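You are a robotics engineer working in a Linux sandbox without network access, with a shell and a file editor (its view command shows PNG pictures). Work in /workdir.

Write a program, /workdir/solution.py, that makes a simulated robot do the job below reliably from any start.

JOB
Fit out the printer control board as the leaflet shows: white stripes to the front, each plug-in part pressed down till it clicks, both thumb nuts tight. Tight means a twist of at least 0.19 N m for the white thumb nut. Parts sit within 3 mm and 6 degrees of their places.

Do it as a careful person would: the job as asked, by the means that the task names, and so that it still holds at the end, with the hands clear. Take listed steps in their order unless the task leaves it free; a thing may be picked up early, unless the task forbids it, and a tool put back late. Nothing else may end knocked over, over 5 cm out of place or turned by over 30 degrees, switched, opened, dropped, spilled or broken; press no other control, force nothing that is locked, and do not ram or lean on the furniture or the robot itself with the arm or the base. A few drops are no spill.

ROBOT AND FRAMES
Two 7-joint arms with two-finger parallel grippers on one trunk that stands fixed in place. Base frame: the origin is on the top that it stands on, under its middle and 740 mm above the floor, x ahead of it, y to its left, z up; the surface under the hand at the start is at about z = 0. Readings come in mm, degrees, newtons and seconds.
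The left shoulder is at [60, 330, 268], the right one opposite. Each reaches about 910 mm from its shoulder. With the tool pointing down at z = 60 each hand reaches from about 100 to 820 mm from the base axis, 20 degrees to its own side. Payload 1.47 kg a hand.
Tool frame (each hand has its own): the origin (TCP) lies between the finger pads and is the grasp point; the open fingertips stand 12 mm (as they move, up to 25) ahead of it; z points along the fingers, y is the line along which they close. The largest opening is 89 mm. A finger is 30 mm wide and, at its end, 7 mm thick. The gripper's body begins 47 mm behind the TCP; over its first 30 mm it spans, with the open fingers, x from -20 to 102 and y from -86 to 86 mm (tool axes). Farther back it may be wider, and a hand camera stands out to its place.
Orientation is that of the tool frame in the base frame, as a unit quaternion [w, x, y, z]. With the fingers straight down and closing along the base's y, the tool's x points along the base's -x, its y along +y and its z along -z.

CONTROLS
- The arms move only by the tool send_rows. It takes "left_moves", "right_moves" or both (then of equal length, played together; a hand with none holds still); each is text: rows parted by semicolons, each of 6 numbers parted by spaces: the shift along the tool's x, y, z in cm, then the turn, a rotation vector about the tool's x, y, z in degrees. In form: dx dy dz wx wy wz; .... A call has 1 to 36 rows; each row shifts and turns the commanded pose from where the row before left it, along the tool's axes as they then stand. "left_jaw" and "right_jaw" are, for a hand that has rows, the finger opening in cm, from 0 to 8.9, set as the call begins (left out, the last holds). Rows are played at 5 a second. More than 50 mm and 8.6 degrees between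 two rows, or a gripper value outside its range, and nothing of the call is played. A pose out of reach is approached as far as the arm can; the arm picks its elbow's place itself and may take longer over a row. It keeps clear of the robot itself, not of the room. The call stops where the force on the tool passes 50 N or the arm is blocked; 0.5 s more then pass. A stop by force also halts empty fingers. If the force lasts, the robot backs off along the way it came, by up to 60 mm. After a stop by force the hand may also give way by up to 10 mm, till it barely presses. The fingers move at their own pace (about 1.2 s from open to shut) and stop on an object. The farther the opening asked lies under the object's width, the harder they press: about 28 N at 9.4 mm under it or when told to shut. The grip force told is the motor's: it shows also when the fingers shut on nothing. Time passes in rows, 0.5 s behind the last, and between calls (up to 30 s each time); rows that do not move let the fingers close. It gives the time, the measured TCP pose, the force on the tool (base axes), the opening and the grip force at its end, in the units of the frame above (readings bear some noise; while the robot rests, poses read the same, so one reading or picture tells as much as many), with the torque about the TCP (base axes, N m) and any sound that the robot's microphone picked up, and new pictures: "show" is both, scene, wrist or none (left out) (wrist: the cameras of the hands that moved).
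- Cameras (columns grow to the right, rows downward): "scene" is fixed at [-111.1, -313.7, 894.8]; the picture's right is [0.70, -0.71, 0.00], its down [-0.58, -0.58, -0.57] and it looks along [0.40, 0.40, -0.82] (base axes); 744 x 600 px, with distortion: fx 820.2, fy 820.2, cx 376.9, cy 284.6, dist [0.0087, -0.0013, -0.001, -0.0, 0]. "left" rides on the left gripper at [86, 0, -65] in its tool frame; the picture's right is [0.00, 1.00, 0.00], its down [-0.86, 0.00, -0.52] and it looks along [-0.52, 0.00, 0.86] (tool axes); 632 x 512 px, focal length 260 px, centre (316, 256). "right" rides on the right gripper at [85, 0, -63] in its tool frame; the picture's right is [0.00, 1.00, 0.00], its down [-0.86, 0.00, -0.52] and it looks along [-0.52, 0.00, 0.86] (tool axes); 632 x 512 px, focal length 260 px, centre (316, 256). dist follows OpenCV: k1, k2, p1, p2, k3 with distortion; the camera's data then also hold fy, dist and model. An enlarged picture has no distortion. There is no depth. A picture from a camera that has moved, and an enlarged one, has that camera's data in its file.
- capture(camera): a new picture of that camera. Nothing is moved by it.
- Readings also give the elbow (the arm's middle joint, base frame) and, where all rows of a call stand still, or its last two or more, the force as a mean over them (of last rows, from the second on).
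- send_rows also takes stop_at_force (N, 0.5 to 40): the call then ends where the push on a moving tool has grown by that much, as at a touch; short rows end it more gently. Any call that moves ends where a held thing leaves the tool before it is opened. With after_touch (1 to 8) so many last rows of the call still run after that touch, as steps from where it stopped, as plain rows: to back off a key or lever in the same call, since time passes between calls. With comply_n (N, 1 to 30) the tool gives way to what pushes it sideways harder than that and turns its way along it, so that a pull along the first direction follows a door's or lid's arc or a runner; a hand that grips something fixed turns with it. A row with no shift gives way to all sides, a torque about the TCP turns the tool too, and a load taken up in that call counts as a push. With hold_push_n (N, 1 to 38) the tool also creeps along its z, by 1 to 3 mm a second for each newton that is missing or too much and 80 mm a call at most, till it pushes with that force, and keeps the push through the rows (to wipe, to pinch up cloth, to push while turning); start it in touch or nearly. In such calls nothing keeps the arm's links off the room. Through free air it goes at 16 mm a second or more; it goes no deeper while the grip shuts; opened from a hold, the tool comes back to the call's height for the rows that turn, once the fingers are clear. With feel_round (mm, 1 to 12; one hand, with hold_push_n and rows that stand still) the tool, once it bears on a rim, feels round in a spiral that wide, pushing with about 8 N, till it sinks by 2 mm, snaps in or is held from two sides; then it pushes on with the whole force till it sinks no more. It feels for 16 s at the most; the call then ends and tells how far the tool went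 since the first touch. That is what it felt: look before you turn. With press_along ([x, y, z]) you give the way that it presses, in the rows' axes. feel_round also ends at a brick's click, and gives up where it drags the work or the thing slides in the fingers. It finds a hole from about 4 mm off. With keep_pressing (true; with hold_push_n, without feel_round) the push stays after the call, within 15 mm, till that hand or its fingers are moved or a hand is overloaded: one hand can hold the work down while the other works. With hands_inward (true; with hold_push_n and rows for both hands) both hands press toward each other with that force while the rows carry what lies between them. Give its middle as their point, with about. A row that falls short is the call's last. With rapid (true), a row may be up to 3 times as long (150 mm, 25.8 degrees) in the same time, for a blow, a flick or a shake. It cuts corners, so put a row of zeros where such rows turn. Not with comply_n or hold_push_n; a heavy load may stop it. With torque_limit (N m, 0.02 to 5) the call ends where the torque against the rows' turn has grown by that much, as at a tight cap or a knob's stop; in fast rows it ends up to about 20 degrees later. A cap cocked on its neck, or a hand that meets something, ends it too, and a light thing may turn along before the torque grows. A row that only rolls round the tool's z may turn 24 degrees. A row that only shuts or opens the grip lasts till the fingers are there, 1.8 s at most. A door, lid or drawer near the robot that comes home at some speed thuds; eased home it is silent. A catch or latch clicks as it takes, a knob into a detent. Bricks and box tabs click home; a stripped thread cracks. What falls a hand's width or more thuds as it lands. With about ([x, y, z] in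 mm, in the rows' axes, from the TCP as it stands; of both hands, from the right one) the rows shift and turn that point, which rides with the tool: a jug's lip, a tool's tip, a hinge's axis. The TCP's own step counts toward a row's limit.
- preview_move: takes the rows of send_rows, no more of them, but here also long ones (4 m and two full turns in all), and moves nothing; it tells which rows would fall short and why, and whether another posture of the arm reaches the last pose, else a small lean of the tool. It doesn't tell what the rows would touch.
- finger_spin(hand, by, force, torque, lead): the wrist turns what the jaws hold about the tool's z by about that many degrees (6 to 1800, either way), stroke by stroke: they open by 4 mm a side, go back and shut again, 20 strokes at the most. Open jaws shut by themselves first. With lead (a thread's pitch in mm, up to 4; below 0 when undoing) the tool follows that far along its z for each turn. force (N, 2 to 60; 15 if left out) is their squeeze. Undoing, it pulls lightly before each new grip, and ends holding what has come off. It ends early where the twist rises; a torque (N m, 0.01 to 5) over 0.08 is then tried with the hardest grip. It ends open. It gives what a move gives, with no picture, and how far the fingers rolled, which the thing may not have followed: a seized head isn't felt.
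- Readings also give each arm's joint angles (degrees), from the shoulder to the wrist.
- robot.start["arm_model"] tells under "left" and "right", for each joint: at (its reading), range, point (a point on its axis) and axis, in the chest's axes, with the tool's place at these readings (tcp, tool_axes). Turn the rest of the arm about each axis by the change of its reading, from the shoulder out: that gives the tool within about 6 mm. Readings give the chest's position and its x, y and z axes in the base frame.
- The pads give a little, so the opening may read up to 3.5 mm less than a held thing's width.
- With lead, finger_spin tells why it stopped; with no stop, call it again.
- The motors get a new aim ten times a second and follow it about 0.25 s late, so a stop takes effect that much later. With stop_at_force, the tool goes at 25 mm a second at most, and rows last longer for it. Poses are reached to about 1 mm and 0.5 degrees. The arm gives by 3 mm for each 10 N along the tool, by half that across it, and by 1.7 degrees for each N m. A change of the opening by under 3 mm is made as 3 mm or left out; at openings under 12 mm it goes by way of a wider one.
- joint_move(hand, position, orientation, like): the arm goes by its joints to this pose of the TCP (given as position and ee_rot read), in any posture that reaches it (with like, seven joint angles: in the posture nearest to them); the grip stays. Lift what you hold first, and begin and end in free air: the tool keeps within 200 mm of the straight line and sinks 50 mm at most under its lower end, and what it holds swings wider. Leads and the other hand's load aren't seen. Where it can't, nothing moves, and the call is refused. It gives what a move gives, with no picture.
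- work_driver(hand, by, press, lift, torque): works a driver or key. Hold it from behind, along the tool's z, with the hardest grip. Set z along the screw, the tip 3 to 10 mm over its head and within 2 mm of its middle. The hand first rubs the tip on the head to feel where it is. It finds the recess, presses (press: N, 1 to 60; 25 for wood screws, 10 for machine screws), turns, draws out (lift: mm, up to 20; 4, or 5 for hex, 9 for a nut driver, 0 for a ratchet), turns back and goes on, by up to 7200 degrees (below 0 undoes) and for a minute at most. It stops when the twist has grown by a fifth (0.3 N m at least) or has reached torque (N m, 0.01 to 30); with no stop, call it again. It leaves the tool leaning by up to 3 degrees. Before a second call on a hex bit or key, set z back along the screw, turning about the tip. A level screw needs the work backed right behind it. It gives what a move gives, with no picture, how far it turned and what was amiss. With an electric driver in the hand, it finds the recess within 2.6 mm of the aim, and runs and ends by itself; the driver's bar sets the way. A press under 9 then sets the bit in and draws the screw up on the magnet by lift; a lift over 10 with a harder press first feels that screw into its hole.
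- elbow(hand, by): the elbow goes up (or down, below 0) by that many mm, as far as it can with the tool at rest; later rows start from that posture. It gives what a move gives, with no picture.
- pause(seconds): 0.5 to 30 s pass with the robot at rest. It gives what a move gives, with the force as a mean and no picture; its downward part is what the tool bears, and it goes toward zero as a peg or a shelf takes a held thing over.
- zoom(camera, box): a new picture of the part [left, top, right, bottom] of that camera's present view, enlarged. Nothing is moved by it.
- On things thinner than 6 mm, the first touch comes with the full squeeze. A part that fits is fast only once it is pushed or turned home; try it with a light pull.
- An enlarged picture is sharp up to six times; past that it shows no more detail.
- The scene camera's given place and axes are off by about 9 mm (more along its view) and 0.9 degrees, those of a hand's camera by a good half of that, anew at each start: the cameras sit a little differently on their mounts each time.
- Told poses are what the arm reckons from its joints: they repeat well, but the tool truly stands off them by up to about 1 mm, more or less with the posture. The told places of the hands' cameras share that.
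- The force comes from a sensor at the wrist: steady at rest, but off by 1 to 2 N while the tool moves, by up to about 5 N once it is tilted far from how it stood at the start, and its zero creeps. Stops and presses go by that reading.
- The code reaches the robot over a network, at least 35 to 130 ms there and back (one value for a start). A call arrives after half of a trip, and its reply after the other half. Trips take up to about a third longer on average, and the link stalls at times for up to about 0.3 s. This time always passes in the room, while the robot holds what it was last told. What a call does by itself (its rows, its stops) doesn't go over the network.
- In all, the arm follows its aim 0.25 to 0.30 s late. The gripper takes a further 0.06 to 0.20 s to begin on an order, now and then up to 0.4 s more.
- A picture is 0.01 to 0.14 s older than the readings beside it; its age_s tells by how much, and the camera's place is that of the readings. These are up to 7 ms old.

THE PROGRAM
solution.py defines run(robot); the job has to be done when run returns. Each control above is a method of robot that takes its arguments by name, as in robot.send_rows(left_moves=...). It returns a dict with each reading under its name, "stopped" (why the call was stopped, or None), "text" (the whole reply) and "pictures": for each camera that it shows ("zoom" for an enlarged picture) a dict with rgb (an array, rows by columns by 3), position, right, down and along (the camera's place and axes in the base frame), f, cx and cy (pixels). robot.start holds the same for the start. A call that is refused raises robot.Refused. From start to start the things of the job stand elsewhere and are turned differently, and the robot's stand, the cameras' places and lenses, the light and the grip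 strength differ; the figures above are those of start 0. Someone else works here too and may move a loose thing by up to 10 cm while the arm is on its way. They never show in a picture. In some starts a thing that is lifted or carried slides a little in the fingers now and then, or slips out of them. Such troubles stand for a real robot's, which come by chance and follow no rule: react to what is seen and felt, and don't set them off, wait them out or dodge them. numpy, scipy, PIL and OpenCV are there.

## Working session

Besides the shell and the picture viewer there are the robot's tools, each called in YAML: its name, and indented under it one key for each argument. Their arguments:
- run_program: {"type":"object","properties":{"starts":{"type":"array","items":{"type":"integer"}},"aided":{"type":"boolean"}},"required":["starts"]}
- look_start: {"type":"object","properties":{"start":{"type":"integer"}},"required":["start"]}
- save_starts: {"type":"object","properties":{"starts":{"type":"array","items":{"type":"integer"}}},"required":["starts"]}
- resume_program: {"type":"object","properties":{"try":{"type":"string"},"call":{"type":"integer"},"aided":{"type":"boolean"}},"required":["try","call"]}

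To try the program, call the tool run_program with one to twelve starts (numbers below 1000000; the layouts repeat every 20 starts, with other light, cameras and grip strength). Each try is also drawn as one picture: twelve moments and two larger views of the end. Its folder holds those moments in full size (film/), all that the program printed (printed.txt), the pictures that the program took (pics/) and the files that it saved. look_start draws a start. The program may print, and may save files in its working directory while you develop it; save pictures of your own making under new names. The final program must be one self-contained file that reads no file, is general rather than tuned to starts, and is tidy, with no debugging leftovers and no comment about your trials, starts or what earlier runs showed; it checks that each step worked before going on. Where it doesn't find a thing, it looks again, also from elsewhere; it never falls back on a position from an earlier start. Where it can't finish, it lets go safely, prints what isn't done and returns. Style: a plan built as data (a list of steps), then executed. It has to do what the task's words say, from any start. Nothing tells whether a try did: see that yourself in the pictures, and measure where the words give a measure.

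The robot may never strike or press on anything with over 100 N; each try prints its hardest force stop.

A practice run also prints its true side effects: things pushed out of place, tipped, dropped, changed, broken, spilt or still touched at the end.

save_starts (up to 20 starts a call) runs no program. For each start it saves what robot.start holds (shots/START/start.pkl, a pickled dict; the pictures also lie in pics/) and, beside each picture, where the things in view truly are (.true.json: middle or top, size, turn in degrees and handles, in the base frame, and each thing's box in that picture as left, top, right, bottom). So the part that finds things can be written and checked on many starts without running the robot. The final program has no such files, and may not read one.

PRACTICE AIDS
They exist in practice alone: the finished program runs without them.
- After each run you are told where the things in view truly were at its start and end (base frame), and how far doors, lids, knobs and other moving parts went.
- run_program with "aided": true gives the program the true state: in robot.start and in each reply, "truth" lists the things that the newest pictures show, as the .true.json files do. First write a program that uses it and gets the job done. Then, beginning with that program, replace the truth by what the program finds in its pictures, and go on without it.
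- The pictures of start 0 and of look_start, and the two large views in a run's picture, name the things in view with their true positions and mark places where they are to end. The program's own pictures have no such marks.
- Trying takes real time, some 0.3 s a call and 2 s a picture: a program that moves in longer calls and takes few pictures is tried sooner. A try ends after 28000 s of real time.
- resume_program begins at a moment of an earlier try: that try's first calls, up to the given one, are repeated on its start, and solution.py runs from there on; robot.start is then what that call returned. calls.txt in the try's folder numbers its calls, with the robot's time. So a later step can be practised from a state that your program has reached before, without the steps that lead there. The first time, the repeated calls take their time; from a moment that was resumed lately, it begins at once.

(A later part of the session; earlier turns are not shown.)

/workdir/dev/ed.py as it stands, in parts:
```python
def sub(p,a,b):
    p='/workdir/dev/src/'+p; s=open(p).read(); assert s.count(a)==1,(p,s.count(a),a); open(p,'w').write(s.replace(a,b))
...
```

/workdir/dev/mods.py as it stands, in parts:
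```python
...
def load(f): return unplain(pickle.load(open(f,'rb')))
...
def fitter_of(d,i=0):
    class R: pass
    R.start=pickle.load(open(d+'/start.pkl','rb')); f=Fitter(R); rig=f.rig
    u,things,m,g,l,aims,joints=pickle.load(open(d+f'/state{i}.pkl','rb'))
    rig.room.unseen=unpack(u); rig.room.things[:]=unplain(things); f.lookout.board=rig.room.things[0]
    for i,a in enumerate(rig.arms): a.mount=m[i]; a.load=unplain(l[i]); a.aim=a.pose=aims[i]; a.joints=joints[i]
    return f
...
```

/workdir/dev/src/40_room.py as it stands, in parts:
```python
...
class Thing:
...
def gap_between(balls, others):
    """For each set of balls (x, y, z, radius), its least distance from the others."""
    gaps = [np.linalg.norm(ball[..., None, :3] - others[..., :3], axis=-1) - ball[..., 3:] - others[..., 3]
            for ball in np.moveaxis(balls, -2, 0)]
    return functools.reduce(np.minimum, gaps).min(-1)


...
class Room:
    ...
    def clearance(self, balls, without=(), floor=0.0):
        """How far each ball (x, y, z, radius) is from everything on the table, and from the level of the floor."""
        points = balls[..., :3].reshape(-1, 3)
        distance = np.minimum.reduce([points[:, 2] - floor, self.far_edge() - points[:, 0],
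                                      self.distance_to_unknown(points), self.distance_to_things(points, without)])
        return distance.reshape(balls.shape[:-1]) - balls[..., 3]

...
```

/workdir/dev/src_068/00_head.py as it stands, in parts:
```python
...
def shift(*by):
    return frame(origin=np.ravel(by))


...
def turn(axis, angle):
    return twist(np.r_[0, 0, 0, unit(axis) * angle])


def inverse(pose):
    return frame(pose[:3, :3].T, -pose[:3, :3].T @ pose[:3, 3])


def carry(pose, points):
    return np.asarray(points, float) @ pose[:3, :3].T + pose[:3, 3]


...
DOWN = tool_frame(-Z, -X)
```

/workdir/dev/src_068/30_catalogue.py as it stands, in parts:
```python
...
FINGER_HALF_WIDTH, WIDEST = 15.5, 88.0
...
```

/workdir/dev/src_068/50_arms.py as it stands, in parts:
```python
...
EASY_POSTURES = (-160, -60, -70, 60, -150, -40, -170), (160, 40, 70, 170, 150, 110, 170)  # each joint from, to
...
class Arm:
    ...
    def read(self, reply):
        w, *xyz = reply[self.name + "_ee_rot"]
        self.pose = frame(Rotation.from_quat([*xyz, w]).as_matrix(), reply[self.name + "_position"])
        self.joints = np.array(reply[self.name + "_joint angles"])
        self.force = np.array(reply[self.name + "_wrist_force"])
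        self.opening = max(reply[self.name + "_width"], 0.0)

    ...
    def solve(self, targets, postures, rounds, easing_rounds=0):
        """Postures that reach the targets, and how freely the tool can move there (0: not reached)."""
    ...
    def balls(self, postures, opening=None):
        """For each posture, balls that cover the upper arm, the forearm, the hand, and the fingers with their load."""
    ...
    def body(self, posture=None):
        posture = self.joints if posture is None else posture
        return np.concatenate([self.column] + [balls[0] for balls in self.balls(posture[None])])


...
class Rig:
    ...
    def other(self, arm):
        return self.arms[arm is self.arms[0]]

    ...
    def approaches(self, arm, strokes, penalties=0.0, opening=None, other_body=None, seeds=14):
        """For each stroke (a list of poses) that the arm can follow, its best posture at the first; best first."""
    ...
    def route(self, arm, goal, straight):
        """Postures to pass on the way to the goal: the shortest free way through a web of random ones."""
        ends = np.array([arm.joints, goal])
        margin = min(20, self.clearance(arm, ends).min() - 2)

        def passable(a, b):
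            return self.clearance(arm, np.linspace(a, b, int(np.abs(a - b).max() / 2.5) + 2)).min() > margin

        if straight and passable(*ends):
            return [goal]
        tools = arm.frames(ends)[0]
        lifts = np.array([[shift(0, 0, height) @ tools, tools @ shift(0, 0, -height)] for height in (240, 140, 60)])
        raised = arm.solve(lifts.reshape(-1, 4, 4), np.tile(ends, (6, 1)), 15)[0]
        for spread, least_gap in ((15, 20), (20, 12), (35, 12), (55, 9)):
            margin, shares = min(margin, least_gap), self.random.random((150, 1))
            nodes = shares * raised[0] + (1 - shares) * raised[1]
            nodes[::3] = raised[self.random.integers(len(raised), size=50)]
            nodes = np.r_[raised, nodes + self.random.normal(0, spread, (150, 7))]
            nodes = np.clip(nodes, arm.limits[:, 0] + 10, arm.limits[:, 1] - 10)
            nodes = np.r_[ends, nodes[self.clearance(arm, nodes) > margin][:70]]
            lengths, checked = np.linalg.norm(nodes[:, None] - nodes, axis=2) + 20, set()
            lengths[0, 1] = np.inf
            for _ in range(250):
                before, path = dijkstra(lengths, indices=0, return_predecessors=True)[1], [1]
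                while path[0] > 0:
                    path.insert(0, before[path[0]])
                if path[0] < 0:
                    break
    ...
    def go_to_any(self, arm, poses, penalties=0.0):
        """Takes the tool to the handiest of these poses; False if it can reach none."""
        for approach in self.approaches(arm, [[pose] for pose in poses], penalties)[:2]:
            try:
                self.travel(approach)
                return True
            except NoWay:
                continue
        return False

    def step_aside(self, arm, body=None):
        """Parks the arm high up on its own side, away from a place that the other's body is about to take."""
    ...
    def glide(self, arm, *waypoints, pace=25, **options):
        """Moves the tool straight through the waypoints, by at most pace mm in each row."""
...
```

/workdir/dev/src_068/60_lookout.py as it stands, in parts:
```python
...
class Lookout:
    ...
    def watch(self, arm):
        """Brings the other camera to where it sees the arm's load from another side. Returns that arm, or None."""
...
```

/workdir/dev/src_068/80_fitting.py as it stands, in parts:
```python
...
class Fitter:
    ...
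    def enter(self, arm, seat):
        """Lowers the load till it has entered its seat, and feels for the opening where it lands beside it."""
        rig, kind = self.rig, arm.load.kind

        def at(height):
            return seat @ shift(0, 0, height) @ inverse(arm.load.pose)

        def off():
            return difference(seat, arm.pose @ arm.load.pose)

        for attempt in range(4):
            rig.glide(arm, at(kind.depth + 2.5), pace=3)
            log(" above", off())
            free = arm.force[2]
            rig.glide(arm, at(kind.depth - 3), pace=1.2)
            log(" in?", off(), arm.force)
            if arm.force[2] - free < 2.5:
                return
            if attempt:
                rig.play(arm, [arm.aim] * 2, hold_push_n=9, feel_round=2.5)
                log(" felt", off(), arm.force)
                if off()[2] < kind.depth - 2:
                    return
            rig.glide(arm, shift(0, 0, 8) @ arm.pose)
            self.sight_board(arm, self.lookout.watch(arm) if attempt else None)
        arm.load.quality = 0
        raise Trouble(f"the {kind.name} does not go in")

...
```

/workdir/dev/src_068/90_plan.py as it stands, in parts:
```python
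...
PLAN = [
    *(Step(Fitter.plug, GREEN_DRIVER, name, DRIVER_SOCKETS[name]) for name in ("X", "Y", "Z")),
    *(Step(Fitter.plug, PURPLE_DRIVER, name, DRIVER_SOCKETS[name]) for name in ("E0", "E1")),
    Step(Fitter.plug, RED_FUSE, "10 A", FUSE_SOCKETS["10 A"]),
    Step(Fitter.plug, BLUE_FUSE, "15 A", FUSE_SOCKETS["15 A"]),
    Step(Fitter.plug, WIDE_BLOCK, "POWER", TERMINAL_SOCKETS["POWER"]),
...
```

```bash
cd /workdir && cat >> /tmp/gap.py <<'E'
c=json.load(open('runs/070_start86/pics/745_zoom.json')); c0=json.load(open('runs/070_start86/pics/750_left.json')) if os.path.exists('runs/070_start86/pics/750_left.json') else None
tool=shift(328,-44.5,113)@turn(Z,90)@DOWN; print(tool[:3,0], (tool@L.mount)[:3,3], c['position'])
first=rig.random.uniform(*EASY_POSTURES,(40,7)); q,fr=L.solve(np.tile(tool,(40,1,1)),first,60,24); q=q[fr>0.04]
_,i=np.unique((q/15).round(),axis=0,return_index=True)
for p in q[i]:
    b=L.balls(p[None]); ob=R.body()
    print(p.round(),rig.clearance(L,p[None]).round(),[round(float(gap_between(x,ob)[0])) for x in b],[round(float(rig.room.clearance(x).min())) for x in b[1:]])
E
python3 /tmp/gap.py | tail -14; sed -n 200,330p dev/src/60_lookout.py
```

```text
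[ 36.  36.  28.  90. 161. -59. 160.] [-45.] [92, -45, -14, 85] [40, 51, 45]
[ 52.   7.   3. 128.  -0.  44. -35.] [-14.] [245, 9, -14, 85] [40, 51, 45]
[ 51.   8.   4. 128.  -1.  44. -35.] [-14.] [244, 9, -14, 85] [40, 51, 45]
[ 44.   8.  10. 128.  -2.  44. -34.] [-14.] [243, 8, -14, 85] [40, 51, 45]
[ 45.  35.  15.  89. 170. -57. 152.] [-49.] [105, -49, -14, 85] [40, 51, 45]
[ 39.  36.  24.  90. 164. -58. 157.] [-47.] [96, -47, -14, 85] [40, 51, 45]
[ 53.   7.   1. 128.  -0.  44. -35.] [-14.] [245, 9, -14, 85] [40, 51, 45]
[ 66.   8. -12. 128.   2.  44. -37.] [-14.] [248, 10, -14, 85] [40, 51, 45]
[ 61.   8.  -7. 128.   1.  44. -37.] [-14.] [247, 9, -14, 85] [40, 51, 45]
[ 71.   8. -17. 128.   3.  44. -38.] [-14.] [249, 10, -14, 85] [40, 51, 45]
[120.  19. -67. 127.  24.  48. -53.] [-14.] [259, 19, -14, 85] [40, 51, 45]
[159. -74. -83. 122. -73.  87.  12.] [-58.] [161, -58, -14, 85] [37, 51, 45]
[160. -80. -81. 122. -77.  92.  13.] [-56.] [159, -56, -14, 85] [16, 51, 45]
[158. -50. -93. 124. -56.  67.   4.] [-51.] [171, -51, -14, 85] [40, 51, 45]
            if approach:
                rig.get_to(approach, WIDEST)
                yield approach.arm

    def comb(self, kind):
        """Studies a grid of points on the flat things of the kind's own colour, and yields the arm after each pass."""
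        for flat in [thing for thing in self.room.flat_things() if thing.kind.colours == kind.colours]:
            *half_sides, level = flat.kind.levels[-1]
            grid = list(itertools.product(*(np.arange(10 - half, half, 20) for half in half_sides), [level]))
            for arm in self.circle(flat.middle):
                overview = self.overview(arm)
                for point in carry(flat.pose, grid):
                    thing = self.study(overview, [kind], point)
                    if thing: log("  comb", point, thing.middle, round(thing.quality, 2), round(thing.weight))
                    if thing and thing.quality > SURE:
                        self.room.note(thing)
                yield arm

    def loose(self, kind):
        """The loose things of a kind: first any that lies on another thing, then the surest."""
        things = [thing for thing in self.room.things
                  if thing.kind is kind and not thing.fixed and thing.quality > LIKELY]
        return sorted(things, key=lambda thing: -thing.quality - self.room.ground(thing.middle, kind))

    def find(self, kind, count):
        """The loose things of a kind. While fewer than count are known, it searches, first where one was last seen."""
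        places = [self.room.last_seen[kind]] if kind in self.room.last_seen else []
        similar = [thing for thing in self.room.things if thing.kind in lookalikes(kind) and not thing.fixed]
        places += [thing.middle for thing in similar if thing.is_doubtful()] + [self.board.middle]
        looks = itertools.chain(*map(self.circle, places), self.tour((-40, -60)), self.tour((50, 110)), self.comb(kind))
        while len(self.loose(kind)) < count and (arm := next(looks, None)):
            self.scan(arm, arm.gaze(), 260, lambda thing: thing.kind in lookalikes(kind), kind)
        if not self.loose(kind):
            raise Trouble(f"no {kind.name} is to be found")
        return self.loose(kind)

    def shows_in_place(self, arm, thing, tolerance=2.5):
        """Whether the thing shows where it should be, and no better when turned round."""
        view = self.rig.zoom(arm, cube_round(thing.middle, thing.kind.shape.radius * 0.7 + 10))
        if view is None:
            return False
        shots = [Shot(view, self.others(arm, view, thing.middle, [thing]))]

        def turned(angle):
            guess = Thing(thing.kind, thing.pose @ turn(Z, angle))
            return refine(shots, guess, (0.7, 0.7, 0.7, 2, 2, 2), (2, 1.2, 0.7, 0.5))

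        angles = range(0, NUT.period, 5) if thing.kind is NUT else (0,)
        found = max(map(turned, angles), key=lambda tried: tried.quality)
        twins = [turned(angle) for angle in thing.kind.twins]
        log(" in place", dump("sights", [(view, thing.kind.shape, inverse(view.pose) @ found.pose, shots[0].others)]),
            difference(thing.pose, found.pose), [(round(t.quality, 2), round(t.weight)) for t in (found, *twins)])
        return (found.quality > 0.3 and np.linalg.norm(found.middle - thing.middle) < tolerance
                and all(twin.merit() < 1.3 * found.merit() for twin in twins))

    def watch(self, arm):
        """Brings the other camera to where it sees the arm's load from another side. Returns that arm, or None."""
        helper, point = self.rig.other(arm), carry(arm.pose, arm.load.middle)
        bearings = heading(arm.pose[:3, 0]) + np.arange(-100, 101, 20)
        poses = [pose for distance in (250, 310, 380) for pose in viewpoints(helper, point, distance, 60, bearings)]
        lines = np.linspace(point, [carry(pose, helper.mount[:3, 3]) for pose in poses], 20, axis=1)[:, 3:]
        hidden = self.room.distance_to_unknown(lines.reshape(-1, 3)).reshape(len(poses), -1).min(1) < 5
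        self.rig.set_jaws(helper, WIDEST)
        return helper if self.rig.go_to_any(helper, poses, np.repeat((0, 1, 2), len(bearings)) + 9 * hidden) else None

    def find_load(self, arm, helper=None, on_board=False):
        """Finds how the load lies between the flat pads, where it can slide and turn in their plane but hardly skew.

        Returns its pose as the helper reckons it, and the board's pose as the arm reckons it.
        """
        load, board = arm.load, self.board
        kind, centre, shots = load.kind, carry(arm.pose, load.middle), []
        axes = shift(load.middle) @ aligning(Z, (load.middle - arm.mount[:3, 3]) * (1, 0, 1))
        spots = [(x, 0, 0) for x, _ in STUDS.values()] if kind is BRIDGE else [kind.shape.middle]
        half_side = min(kind.shape.radius * 0.7, 25) + 7 + 8 * on_board
        for hand, spot in itertools.product([arm, helper] if helper else [arm], spots):
            point = carry(arm.pose @ load.pose, spot)
            view = self.rig.zoom(hand, cube_round(point - 8 * on_board * Z, half_side))
            if view:
                shots.append((hand, view, self.others(hand, view, point), self.others(hand, view, point, [board])))

        # The values: slide across and along the line of sight, turn, two skews, the cameras' errors, the board's twist.
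        def slid(values, skewed=1):
            move = twist([values[0], 0, values[1], values[3] * skewed, values[2], values[4] * skewed])
            return arm.pose @ axes @ move @ inverse(axes)

        def board_pose(values):
            return about(centre, twist(values[9:])) @ board.pose

        def placing(hand, view, pose_for):
            return lambda values: inverse(view.pose) @ shift(
                arm.pose[:3, 1] * values[5] if hand is arm else values[6:9]) @ pose_for(values)

        def fitted(guess, depth_sigma):
            sights = [Sight(view, kind.shape, placing(hand, view, lambda values: slid(values) @ guess), others)
                      for hand, view, others, _ in shots]
            if on_board:
                sights += [Sight(view, BOARD.shape, placing(hand, view, board_pose),
                                 others + [(kind.shape, sight.placing(np.zeros(15)))])
                           for (hand, view, _, others), sight in zip(shots, sights)]
            skew = 0.1 if on_board else 1.2
            fit = fit_edges(sights, (3, depth_sigma, 5, skew, skew, 0.4, *[0.7] * 6, 0.2, 0.2, 0.2),
                            (3, 2, 1.2, 0.7, 0.5, 0.4))
            found = Thing(kind, inverse(arm.pose) @ slid(fit.values, 0) @ guess, fit.support(slice(len(shots))))
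            found.weight = 1 + sum(colour_match(view, others, Thing(kind, view.pose @ placed(fit.values)))[0]
                                   for view, _, placed, others in sights[:len(shots)])
            found.sights = [(s.view, s.shape, s.placing(fit.values), s.others) for s in sights]  # dev
            return found, fit.values

        angles = (0,) if on_board else (0, *kind.twins)
        tries = [fitted(load.pose @ turn(Z, angle), 3 if helper else 0.25) for angle in angles]
        if len(tries) > 1: log("  twins", [(round(t.quality, 2), round(t.weight)) for t, _ in tries])
        found, values = max(tries, key=lambda tried: tried[0].merit())
        if found.quality < 0.65 or abs(values[0]) > 1 or abs(values[2]) > 3:
            log("  slid?", dump("sights", found.sights), values[:3], round(found.quality, 2), bool(helper))
            if on_board and not helper and self.watch(arm):
                return self.find_load(arm, self.rig.other(arm), on_board)
            others = [fitted(inverse(arm.pose) @ slid([*start, 0, 0]) @ found.pose, 3)
                      for start in itertools.product((0, -4, 4), (0, -4, 4), (0, -16, 16))]
            better = [tried for tried in others if tried[0].quality > found.quality + (0 if helper else 0.15)]
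            found, values = max(better + [(found, values)], key=lambda tried: tried[0].merit() * tried[0].quality)
        log("  load", dump("sights", found.sights), difference(load.pose, found.pose), values[3:6],
            values[6:9] if helper else "", values[9:12] if on_board else "", round(found.quality, 2))
        if found.quality < 0.4:
            load.quality = 0
            raise Trouble(f"the {kind.name} lies askew in the fingers")
        arm.load = found
        return shift(values[6:9]) @ arm.pose @ found.pose, board_pose(values)
```

```bash
cd /workdir && cat > solution.py <<'E'
import numpy as np
from scipy.spatial.transform import Rotation
def show(tag,r):
    extra=[l for l in r['text'].split('\n') if l and not l.startswith(('left_','right_','chest','clock','left joints allow','right joints allow'))]
    print(tag,r['left_position'],r['left_ee_rot'],r['left_wrist_force'],r['left_ft_torque'],r['left_width'],r['stopped'],' / '.join(extra)[:400])
def rot(r):
    w,*v=r['left_ee_rot']; return Rotation.from_quat([*v,w])
def run(robot):
    r=robot.start; show('start',r); R0=rot(r)
    r=robot.send_rows(left_moves='0 0 0 0 0 0; 0 0 0 0 0 0',hold_push_n=9,feel_round=2.5); show('felt',r)
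    back=rot(r).inv()*R0; tip=np.array([0,0,33.]); d=tip-back.apply(tip)
    r=robot.send_rows(left_moves='%f %f %f %f %f %f'%(*d/10,*back.as_rotvec(degrees=True))); show('straight',r)
    for i in range(8):
        f=np.array(r['left_wrist_force'])
        if f[2]>30 or r['stopped'] or 'snap' in r['text']: break
        d=rot(r).inv().apply(np.r_[f[:2]*0.15,-2])/10
        r=robot.send_rows(left_moves='%f %f %f 0 0 0'%tuple(d)); show('press',r)
E
```

```text
(no output)
```

resume_program:
  try: "070_start84"
  call: 872

```text
start 84: the program ran to its end; ended at 1397 s after 3 calls; force stops 0; side effects: cb radio is still touched; picture: runs/073_start84/film.png
truly, at the start (base frame, mm): orange fan bridge middle [427.0, -14.0, 8.0], turned -89.0 degrees; green motor driver middle [215.0, 229.0, 7.0], turned 81.0 degrees; green motor driver middle [151.0, 320.0, 7.0], turned 166.0 degrees; green motor driver middle [197.0, 412.0, 7.0], turned 125.0 degrees; purple motor driver middle [235.0, 142.0, 8.0], turned 48.0 degrees; purple motor driver middle [273.0, 332.0, 7.0], turned 3.0 degrees; blue radio module middle [417.0, 263.0, 7.0], turned 129.0 degrees; red fuse middle [140.0, -88.0, 3.0], turned -29.0 degrees; blue fuse middle [177.0, -159.0, 3.0], turned 103.0 degrees; wide terminal block middle [125.0, 83.0, 6.0], turned 162.0 degrees; narrow terminal block middle [212.0, -10.0, 6.0], turned 60.0 degrees; white thumb nut middle [330.0, -103.0, 8.0], turned 11.0 degrees; white thumb nut middle [426.0, -174.0, 8.0], turned -86.0 degrees; teal filament spool middle [315.0, 435.0, 84.0], turned 0.0 degrees; leaflet middle [584.0, 80.0, 133.0], turned -90.0 degrees; grey spool chock middle [315.0, 435.0, 11.0], turned -90.0 degrees
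truly, at the end (base frame, mm): orange fan bridge middle [427.0, -14.0, 8.0], turned -89.0 degrees; green motor driver middle [325.0, 136.0, 27.0], turned -90.0 degrees; green motor driver middle [325.0, 108.0, 27.0], turned -90.0 degrees; green motor driver middle [325.0, 80.0, 27.0], turned -90.0 degrees; purple motor driver middle [325.0, 52.0, 27.0], turned -90.0 degrees; purple motor driver middle [325.0, 24.0, 27.0], turned -90.0 degrees; blue radio module middle [278.0, 20.0, 23.0], turned -89.0 degrees; red fuse middle [278.0, 144.0, 24.0], turned 90.0 degrees; blue fuse middle [278.0, 114.0, 24.0], turned 90.0 degrees; wide terminal block middle [278.0, 83.0, 25.0], turned -90.0 degrees; narrow terminal block middle [278.0, 56.0, 25.0], turned -90.0 degrees; white thumb nut middle [330.0, -103.0, 8.0], turned 11.0 degrees; white thumb nut middle [426.0, -174.0, 8.0], turned -86.0 degrees; white plug holder middle [240.0, -120.0, 5.0], turned -90.0 degrees; leaflet middle [584.0, 80.0, 133.0], turned -90.0 degrees; clogged drive shaft middle [255.0, -330.0, 39.0], turned -90.0 degrees
start [278.1, 21.2, 52.6] [0.013, 0.708, -0.706, 0.015] [-0.5, 4.8, 7.8] [0.12, 0.04, 0.02] 25.2 None 
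felt [278.2, 22.6, 49.1] [-0.037, -0.699, 0.713, -0.024] [-0.2, -0.2, 8.9] [0.02, 0.08, 0.28] 25.5 None the left tool went since the first touch: [0.2, 1.4, -3.5]
straight [277.6, 21.3, 48.6] [0.012, 0.707, -0.707, 0.015] [0.4, 0.9, 8.8] [0.0, 0.05, -0.05] 25.5 None 
press [277.6, 21.2, 48.1] [0.012, 0.708, -0.706, 0.015] [-0.5, 1.4, 10.7] [0.01, 0.08, 0.0] 25.5 None heard: snap
```

```bash
cd /workdir && cp dev/final_v4.py solution.py; grep -n "^def \|^class " dev/src/00_head.py; grep -n "def frame" -A8 dev/src/00_head.py; grep -n "def apart" -A6 dev/src/00_head.py; grep -n "go_to_any" dev/src/*.py
```

```text
23:class Trouble(Exception):
27:class NoWay(Trouble):
33:def unit(v):
38:def frame(axes=np.eye(3), origin=(0, 0, 0)):
44:def square_frame(axes, origin):
49:def shift(*by):
53:def twist(v):
58:def turn(axis, angle):
62:def inverse(pose):
66:def carry(pose, points):
70:def about(point, move):
75:def difference(a, b):
81:def apart(a, b):
86:def between(a, b, count):
92:def heading(v):
96:def angle_between(a, b):
100:def aligning(a, b):
108:def tool_frame(along, camera_side, origin=(0, 0, 0)):
38:def frame(axes=np.eye(3), origin=(0, 0, 0)):
39-    pose = np.eye(4)
40-    pose[:3, :3], pose[:3, 3] = axes, origin
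41-    return pose
42-
43-
44-def square_frame(axes, origin):
45-    """A frame from its three axes, given with rounding errors."""
46-    return frame(Rotation.from_matrix(np.transpose(axes)).as_matrix(), origin)
81:def apart(a, b):
82-    step = difference(a, b)
83-    return np.linalg.norm(step[:3]), np.linalg.norm(step[3:])
84-
85-
86-def between(a, b, count):
87-    """Evenly spaced poses on the straight way from a to b, with b as the last."""
dev/src/50_arms.py:250:    def go_to_any(self, arm, poses, penalties=0.0):
dev/src/60_lookout.py:141:                if self.rig.go_to_any(arm, viewpoints(arm, station, 0)):
dev/src/60_lookout.py:178:                if rig.go_to_any(arm, viewpoints(arm, board.middle, 450, 20, (bearing - 20, bearing, bearing + 20))):
dev/src/60_lookout.py:263:        return helper if self.rig.go_to_any(helper, poses, np.repeat((0, 1, 2), len(bearings)) + 9 * hidden) else None
```

```bash
cd /workdir && python3 - <<'E'
import sys; sys.path.insert(0,'dev')
from ed import *
sub('80_fitting.py','''                if off()[2] < kind.depth - 2:
                    return
''','''                if off()[2] < kind.depth - 2:
                    if np.linalg.norm(off()[3:]) > 2:  # feeling round may leave the part tilted enough to jam
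                        rig.glide(arm, seat @ shift(off()[:3]) @ inverse(arm.load.pose))
                    return
''')
sub('50_arms.py','''    def go_to_any(self, arm, poses, penalties=0.0):''','''    def go_to_any(self, arm, poses, penalties=0.0, other_body=None):''')
sub('50_arms.py','''self.approaches(arm, [[pose] for pose in poses], penalties)[:2]''','''self.approaches(arm, [[pose] for pose in poses], penalties, other_body=other_body)[:2]''')
sub('60_lookout.py','''        return helper if self.rig.go_to_any(helper, poses, np.repeat((0, 1, 2), len(bearings)) + 9 * hidden) else None
''','''        penalties = np.repeat((0, 1, 2), len(bearings)) + 9 * hidden
        room_to_rise = np.concatenate([arm.body() + (0, 0, height, 0) for height in (0, 30, 60)])
        return helper if self.rig.go_to_any(helper, poses, penalties, room_to_rise) else None
''')
sub('50_arms.py','''        margin = min(20, self.clearance(arm, ends).min() - 2)

        def passable(a, b):
            return self.clearance(arm, np.linspace(a, b, int(np.abs(a - b).max() / 2.5) + 2)).min() > margin
''','''        end_gaps = self.clearance(arm, ends) - 2
        margin, slope = np.clip(end_gaps.min(), 9, 20), 0.4

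        def are_free(postures):
            """Near an end that lies close to something, less than the margin will do."""
            eased = (end_gaps + slope * np.abs(postures[:, None] - ends).max(2)).min(1)
            return self.clearance(arm, postures) > np.minimum(margin, eased)

        def passable(a, b):
            return are_free(np.linspace(a, b, int(np.abs(a - b).max() / 2.5) + 2)).all()
''')
sub('50_arms.py','''        for spread, least_gap in ((15, 20), (20, 12), (35, 12), (55, 9)):''','''        for spread, least_gap, slope in ((15, 20, 0.4), (20, 12, 0.4), (35, 12, 0.2), (55, 9, 0.1)):''')
sub('50_arms.py','''nodes[self.clearance(arm, nodes) > margin][:70]''','''nodes[are_free(nodes)][:70]''')
E
sed -n 75,80p dev/src/00_head.py
cat > /tmp/gap2.py <<'E'
exec(open('/tmp/gap.py').read().split("print(L.frames")[0])
tool=shift(328,-44.5,113)@turn(Z,90)@DOWN
q=L.solve(tool[None],np.array([[52.,7,3,128,0,44,-35]]),30)[0][0]
def trace(path):
    g=[]
    for a,b in zip(path,path[1:]): g+=list(rig.clearance(L,np.linspace(a,b,int(np.abs(a-b).max()/5)+2)))
    return np.round(g).astype(int)
for k in range(4):
    L.joints=q; L.pose=L.aim=tool
    got=[]
    rig.travel=lambda ap:got.append(ap)
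    rig.step_aside(L); t0=time.time()
    try: p=rig.route(L,got[0].posture,True); print(len(p),round(time.time()-t0,1),trace([q]+p))
    except Trouble as e: print(e)
# the helper's choice, with the holder low over each socket
E
python3 /tmp/gap2.py 2>&1 | cut -c1-260
```

```text
def difference(a, b):
    """The twist that leads from a to b, in a's axes."""
    step = inverse(a) @ b
    return np.r_[step[:3, 3], Rotation.from_matrix(step[:3, :3]).as_rotvec(degrees=True)]


3 1.9 [-14   5  23  22  40  23  -2  -2  22  28  33  38  40  40  40  40  40  40  40  40  40  40  40  40  40  40  40  40  40  40  40  40]
2 7.0 [-14  -5   3  18  35  40  40  40  40  40  40  40  33  17   7  -6  -6   4  13  26  40  40  40  40  40  40  40  40  40  40]
3 3.0 [-14 -13  -4  11  16  23  36  40  40  40  40  27  15  17  11  20  36  39  40  40  40  27  26  31  31  39  40  40  40  40  40]
3 6.1 [-14  -8   0  10  22  30  25  22  33  40  35  31  28  17   5   5   4  -5  -1   8  21  24  24  28  34  32  32  32  39  40  40  40  40  40  40  40  40  40  40  40  40  40  40  40  40  40  40]
```

```bash
cd /workdir && python3 - <<'E'
import sys; sys.path.insert(0,'dev')
from ed import *
sub('50_arms.py','np.clip(end_gaps.min(), 9, 20), 0.4','np.clip(end_gaps.min(), 9, 20), 0.8')
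sub('50_arms.py','((15, 20, 0.4), (20, 12, 0.4), (35, 12, 0.2), (55, 9, 0.1))','((15, 20, 0.8), (20, 12, 0.8), (35, 12, 0.5), (55, 9, 0.2))')
E
python3 /tmp/gap2.py 2>&1 | cut -c1-200
cat > /tmp/watch.py <<'E'
exec(open('/tmp/spool2.py').read().split("for d in")[0])
for d in ('runs/051_start46','runs/051_start44','runs/051_start42','runs/052_start47'):
  f=fitter_of(d,9); rig=f.rig; b=f.lookout.board.pose
  for step in (PLAN[0],PLAN[4],PLAN[5],PLAN[8],PLAN[9]):
    out=[]
    for arm in rig.arms:
      for yaw in (0,90,270):
        tool=shift(carry(b,(*step.place,58)))@turn(Z,yaw)@DOWN
        a=rig.approaches(arm,[[tool]],other_body=rig.other(arm).column)
        if not a: out.append('     .     '); continue
        arm.joints=a[0].posture; arm.pose=arm.aim=tool; arm.load=Thing(step.kind,shift(0,0,30)@turn(X,180)); arm.opening=15
        h=rig.other(arm); h.load=None; h.opening=WIDEST; rig.set_jaws=lambda *a:None; res=[]
        def g(helper,poses,pen,body):
            for ob in (None,body):
                r=rig.approaches(helper,[[p] for p in poses],pen,other_body=ob); res.append(f'{r[0].cost:.1f}' if r else '-')
        rig.go_to_any=g; f.lookout.watch(arm); out.append('/'.join(res).center(11)); arm.load=None
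    print(d[5:],step.kind.name[:6],*out,flush=True)
E
timeout 500 python3 /tmp/watch.py
```

```text
3 4.6 [-14  13   0   7  11  10   5   1   2  10  11  10   6   9  19  23  25  37  25  17  17  34  31  26  20  17  18  13  11  11  14  20  29  40  40  40  40  40  40  40  40  40  40  40  40  40  40  40  
  40  40  40  40  40  40  40  40  40  40  40  40  40  40  40]
4 3.1 [-14   0  14  25  32  40  40  40  40  37  31  26  23  23  24  28  30  33  37  40  40  40  32  24  40  40  40  40  40  40  40  40  40  40  40  40  40  40  40]
4 2.2 [-14  -6   4  16  28  40  40  40  40  40  40  40  40  40  40  40  40  40  40  40  40  40  40  40  40  40  40  40  40  40  40  40  40  40  40  40  40  40  40  40  40  40  40  40  40]
3 4.6 [-14 -12 -14  -9   0   7   5   7  15  26  39  40  40  40  34  34  40  19   8  18  37  40  40  40  40  40  40  40  40  40  40  40  35  35  40  40  40  40  40  40  40  40  40  40  40  40  40]
051_start46 green       .           .           .           .           .           .     
051_start46 purple      .           .           .           .           .           .     
051_start46 red fu      .           .           .           .           .           .     
051_start46 narrow      .           .           .           .           .           .     
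051_start46 radio       .           .           .           .           .           .     
051_start44 green       .           .           .           .           .           .     
051_start44 purple      .           .           .           .           .           .     
051_start44 red fu      .           .           .           .           .           .     
051_start44 narrow      .           .           .           .           .           .     
051_start44 radio       .           .           .           .           .           .     
051_start42 green       .           .           .           .           .           .     
051_start42 purple      .           .           .           .           .           .     
051_start42 red fu      .           .           .           .           .           .     
051_start42 narrow      .           .           .           .           .           .     
051_start42 radio       .           .           .           .           .           .     
052_start47 green       .           .           .           .           .           .     
052_start47 purple      .           .           .           .           .           .     
052_start47 red fu      .           .           .           .           .           .     
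052_start47 narrow      .           .           .           .           .           .     
052_start47 radio       .           .           .           .           .           .     
```

```bash
cd /workdir && sed -i 's/a=rig.approaches(arm,\[\[tool\]\],other_body/a=rig.approaches(arm,[[shift(0,0,60)@tool,tool]],opening=15,other_body/; s/arm.joints=a\[0\].posture;/arm.joints=arm.solve(tool[None],a[0].posture[None],8)[0][0];/' /tmp/watch.py && timeout 560 python3 /tmp/watch.py
```

```text
051_start46 green       .        2.1/2.1     1.0/1.0        .        0.6/0.6     2.1/2.1  
051_start46 purple      .        1.7/1.7     0.7/0.7        .        0.7/0.7     2.2/2.2  
051_start46 red fu   0.7/0.7     2.0/2.1     0.8/0.8     0.6/0.6     0.7/0.7     3.3/3.3  
051_start46 narrow   0.7/0.7     2.8/3.2     0.7/0.7     0.6/0.6     0.6/0.6     2.1/2.1  
051_start46 radio    0.7/0.7     2.5/2.7     0.7/0.7     0.6/0.6     0.6/0.6     2.3/2.3  
051_start44 green       .        2.1/2.1     0.4/0.5        .        1.0/1.0     3.1/3.1  
051_start44 purple      .        1.6/1.6     1.0/1.0        .        1.1/1.1     2.7/2.6  
051_start44 red fu   0.7/0.7     1.8/1.8     0.7/0.7     0.6/0.6     0.7/0.7     2.9/4.9  
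051_start44 narrow   0.6/0.6      3.4/-      0.7/0.7     0.7/0.7     0.8/0.8     2.4/2.8  
051_start44 radio    0.6/0.6     2.6/2.6     0.6/0.7     0.7/0.7     0.8/0.8     1.7/4.3  
051_start42 green       .        2.8/2.8     0.9/0.9        .        0.8/0.8     2.0/2.0  
051_start42 purple      .        2.6/2.6     0.9/0.9        .        0.7/0.8     2.2/2.2  
051_start42 red fu   0.7/0.7     1.0/2.7     0.9/0.9     0.7/0.6     0.7/0.7     2.1/3.5  
051_start42 narrow   0.7/0.7     2.0/3.2     0.9/0.9     0.6/0.6     0.8/0.8     2.5/2.5  
051_start42 radio    0.7/0.7     2.2/2.6     0.9/0.9     0.6/0.6     0.7/0.8     3.2/3.2  
052_start47 green       .        1.8/1.6     1.1/1.3        .        1.2/1.2     2.4/2.4  
052_start47 purple      .        1.8/1.8     1.2/1.2        .        0.6/0.6     2.1/2.1  
052_start47 red fu   0.7/0.7     1.6/1.6     1.1/1.2     0.8/0.8     0.7/0.7     2.2/2.5  
052_start47 narrow   0.7/0.7     2.5/2.5     1.2/1.2     0.6/0.6     0.6/0.6     3.2/3.3  
052_start47 radio    0.7/0.7     1.9/1.9     1.1/1.1     0.6/0.6     0.6/0.6     2.0/2.6  
```

```bash
cd /workdir && python3 dev/final.py && cp solution.py dev/final_v5.py && md5sum solution.py && diff dev/final_v3.py solution.py
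```

```text
unused local tighten _count
2330 lines; 0 over 120; []
4f49adddc1530df31dc47cdad5d25491  solution.py
769a770,775
>     def lets_sweep(self, balls, without):
>         """Whether balls that move sideways pass all things; unknown ones may have thin rims that the cells miss."""
>         points, radii = balls[..., :3].reshape(-1, 3), balls[..., 3].ravel()
>         return ((self.distance_to_unknown(points) > radii + 6).all()
>                 and (self.distance_to_things(points, without) > radii - 2).all())
> 
1174c1180,1186
<         margin = min(20, self.clearance(arm, ends).min() - 2)
---
>         end_gaps = self.clearance(arm, ends) - 2
>         margin, slope = np.clip(end_gaps.min(), 9, 20), 0.8
> 
>         def are_free(postures):
>             """Near an end that lies close to something, less than the margin will do."""
>             eased = (end_gaps + slope * np.abs(postures[:, None] - ends).max(2)).min(1)
>             return self.clearance(arm, postures) > np.minimum(margin, eased)
1177c1189
<             return self.clearance(arm, np.linspace(a, b, int(np.abs(a - b).max() / 2.5) + 2)).min() > margin
---
>             return are_free(np.linspace(a, b, int(np.abs(a - b).max() / 2.5) + 2)).all()
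1184c1196
<         for spread, least_gap in ((15, 20), (20, 12), (35, 12), (55, 9)):
---
>         for spread, least_gap, slope in ((15, 20, 0.8), (20, 12, 0.8), (35, 12, 0.5), (55, 9, 0.2)):
1190c1202
<             nodes = np.r_[ends, nodes[self.clearance(arm, nodes) > margin][:70]]
---
>             nodes = np.r_[ends, nodes[are_free(nodes)][:70]]
1238c1250
<     def go_to_any(self, arm, poses, penalties=0.0):
---
>     def go_to_any(self, arm, poses, penalties=0.0, other_body=None):
1240c1252
<         for approach in self.approaches(arm, [[pose] for pose in poses], penalties)[:2]:
---
>         for approach in self.approaches(arm, [[pose] for pose in poses], penalties, other_body=other_body)[:2]:
1593c1605,1607
<         return helper if self.rig.go_to_any(helper, poses, np.repeat((0, 1, 2), len(bearings)) + 9 * hidden) else None
---
>         penalties = np.repeat((0, 1, 2), len(bearings)) + 9 * hidden
>         room_to_rise = np.concatenate([arm.body() + (0, 0, height, 0) for height in (0, 30, 60)])
>         return helper if self.rig.go_to_any(helper, poses, penalties, room_to_rise) else None
1909,1910c1923,1925
<             poses = (shift(step) @ tool for step in steps)
<             return all(self.room.finger_clearance(placed_balls(pose[None], balls), [thing]) > margin for pose in poses)
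---
>             poses = np.array([shift(step) @ tool for step in steps])
>             return self.room.lets_sweep(placed_balls(poses, hand_balls(0)), [thing]) and all(
>                 self.room.finger_clearance(placed_balls(pose[None], balls), [thing]) > margin for pose in poses)
2128a2144,2145
>                     if np.linalg.norm(off()[3:]) > 2:  # feeling round may leave the part tilted enough to jam
>                         rig.glide(arm, seat @ shift(off()[:3]) @ inverse(arm.load.pose))
```

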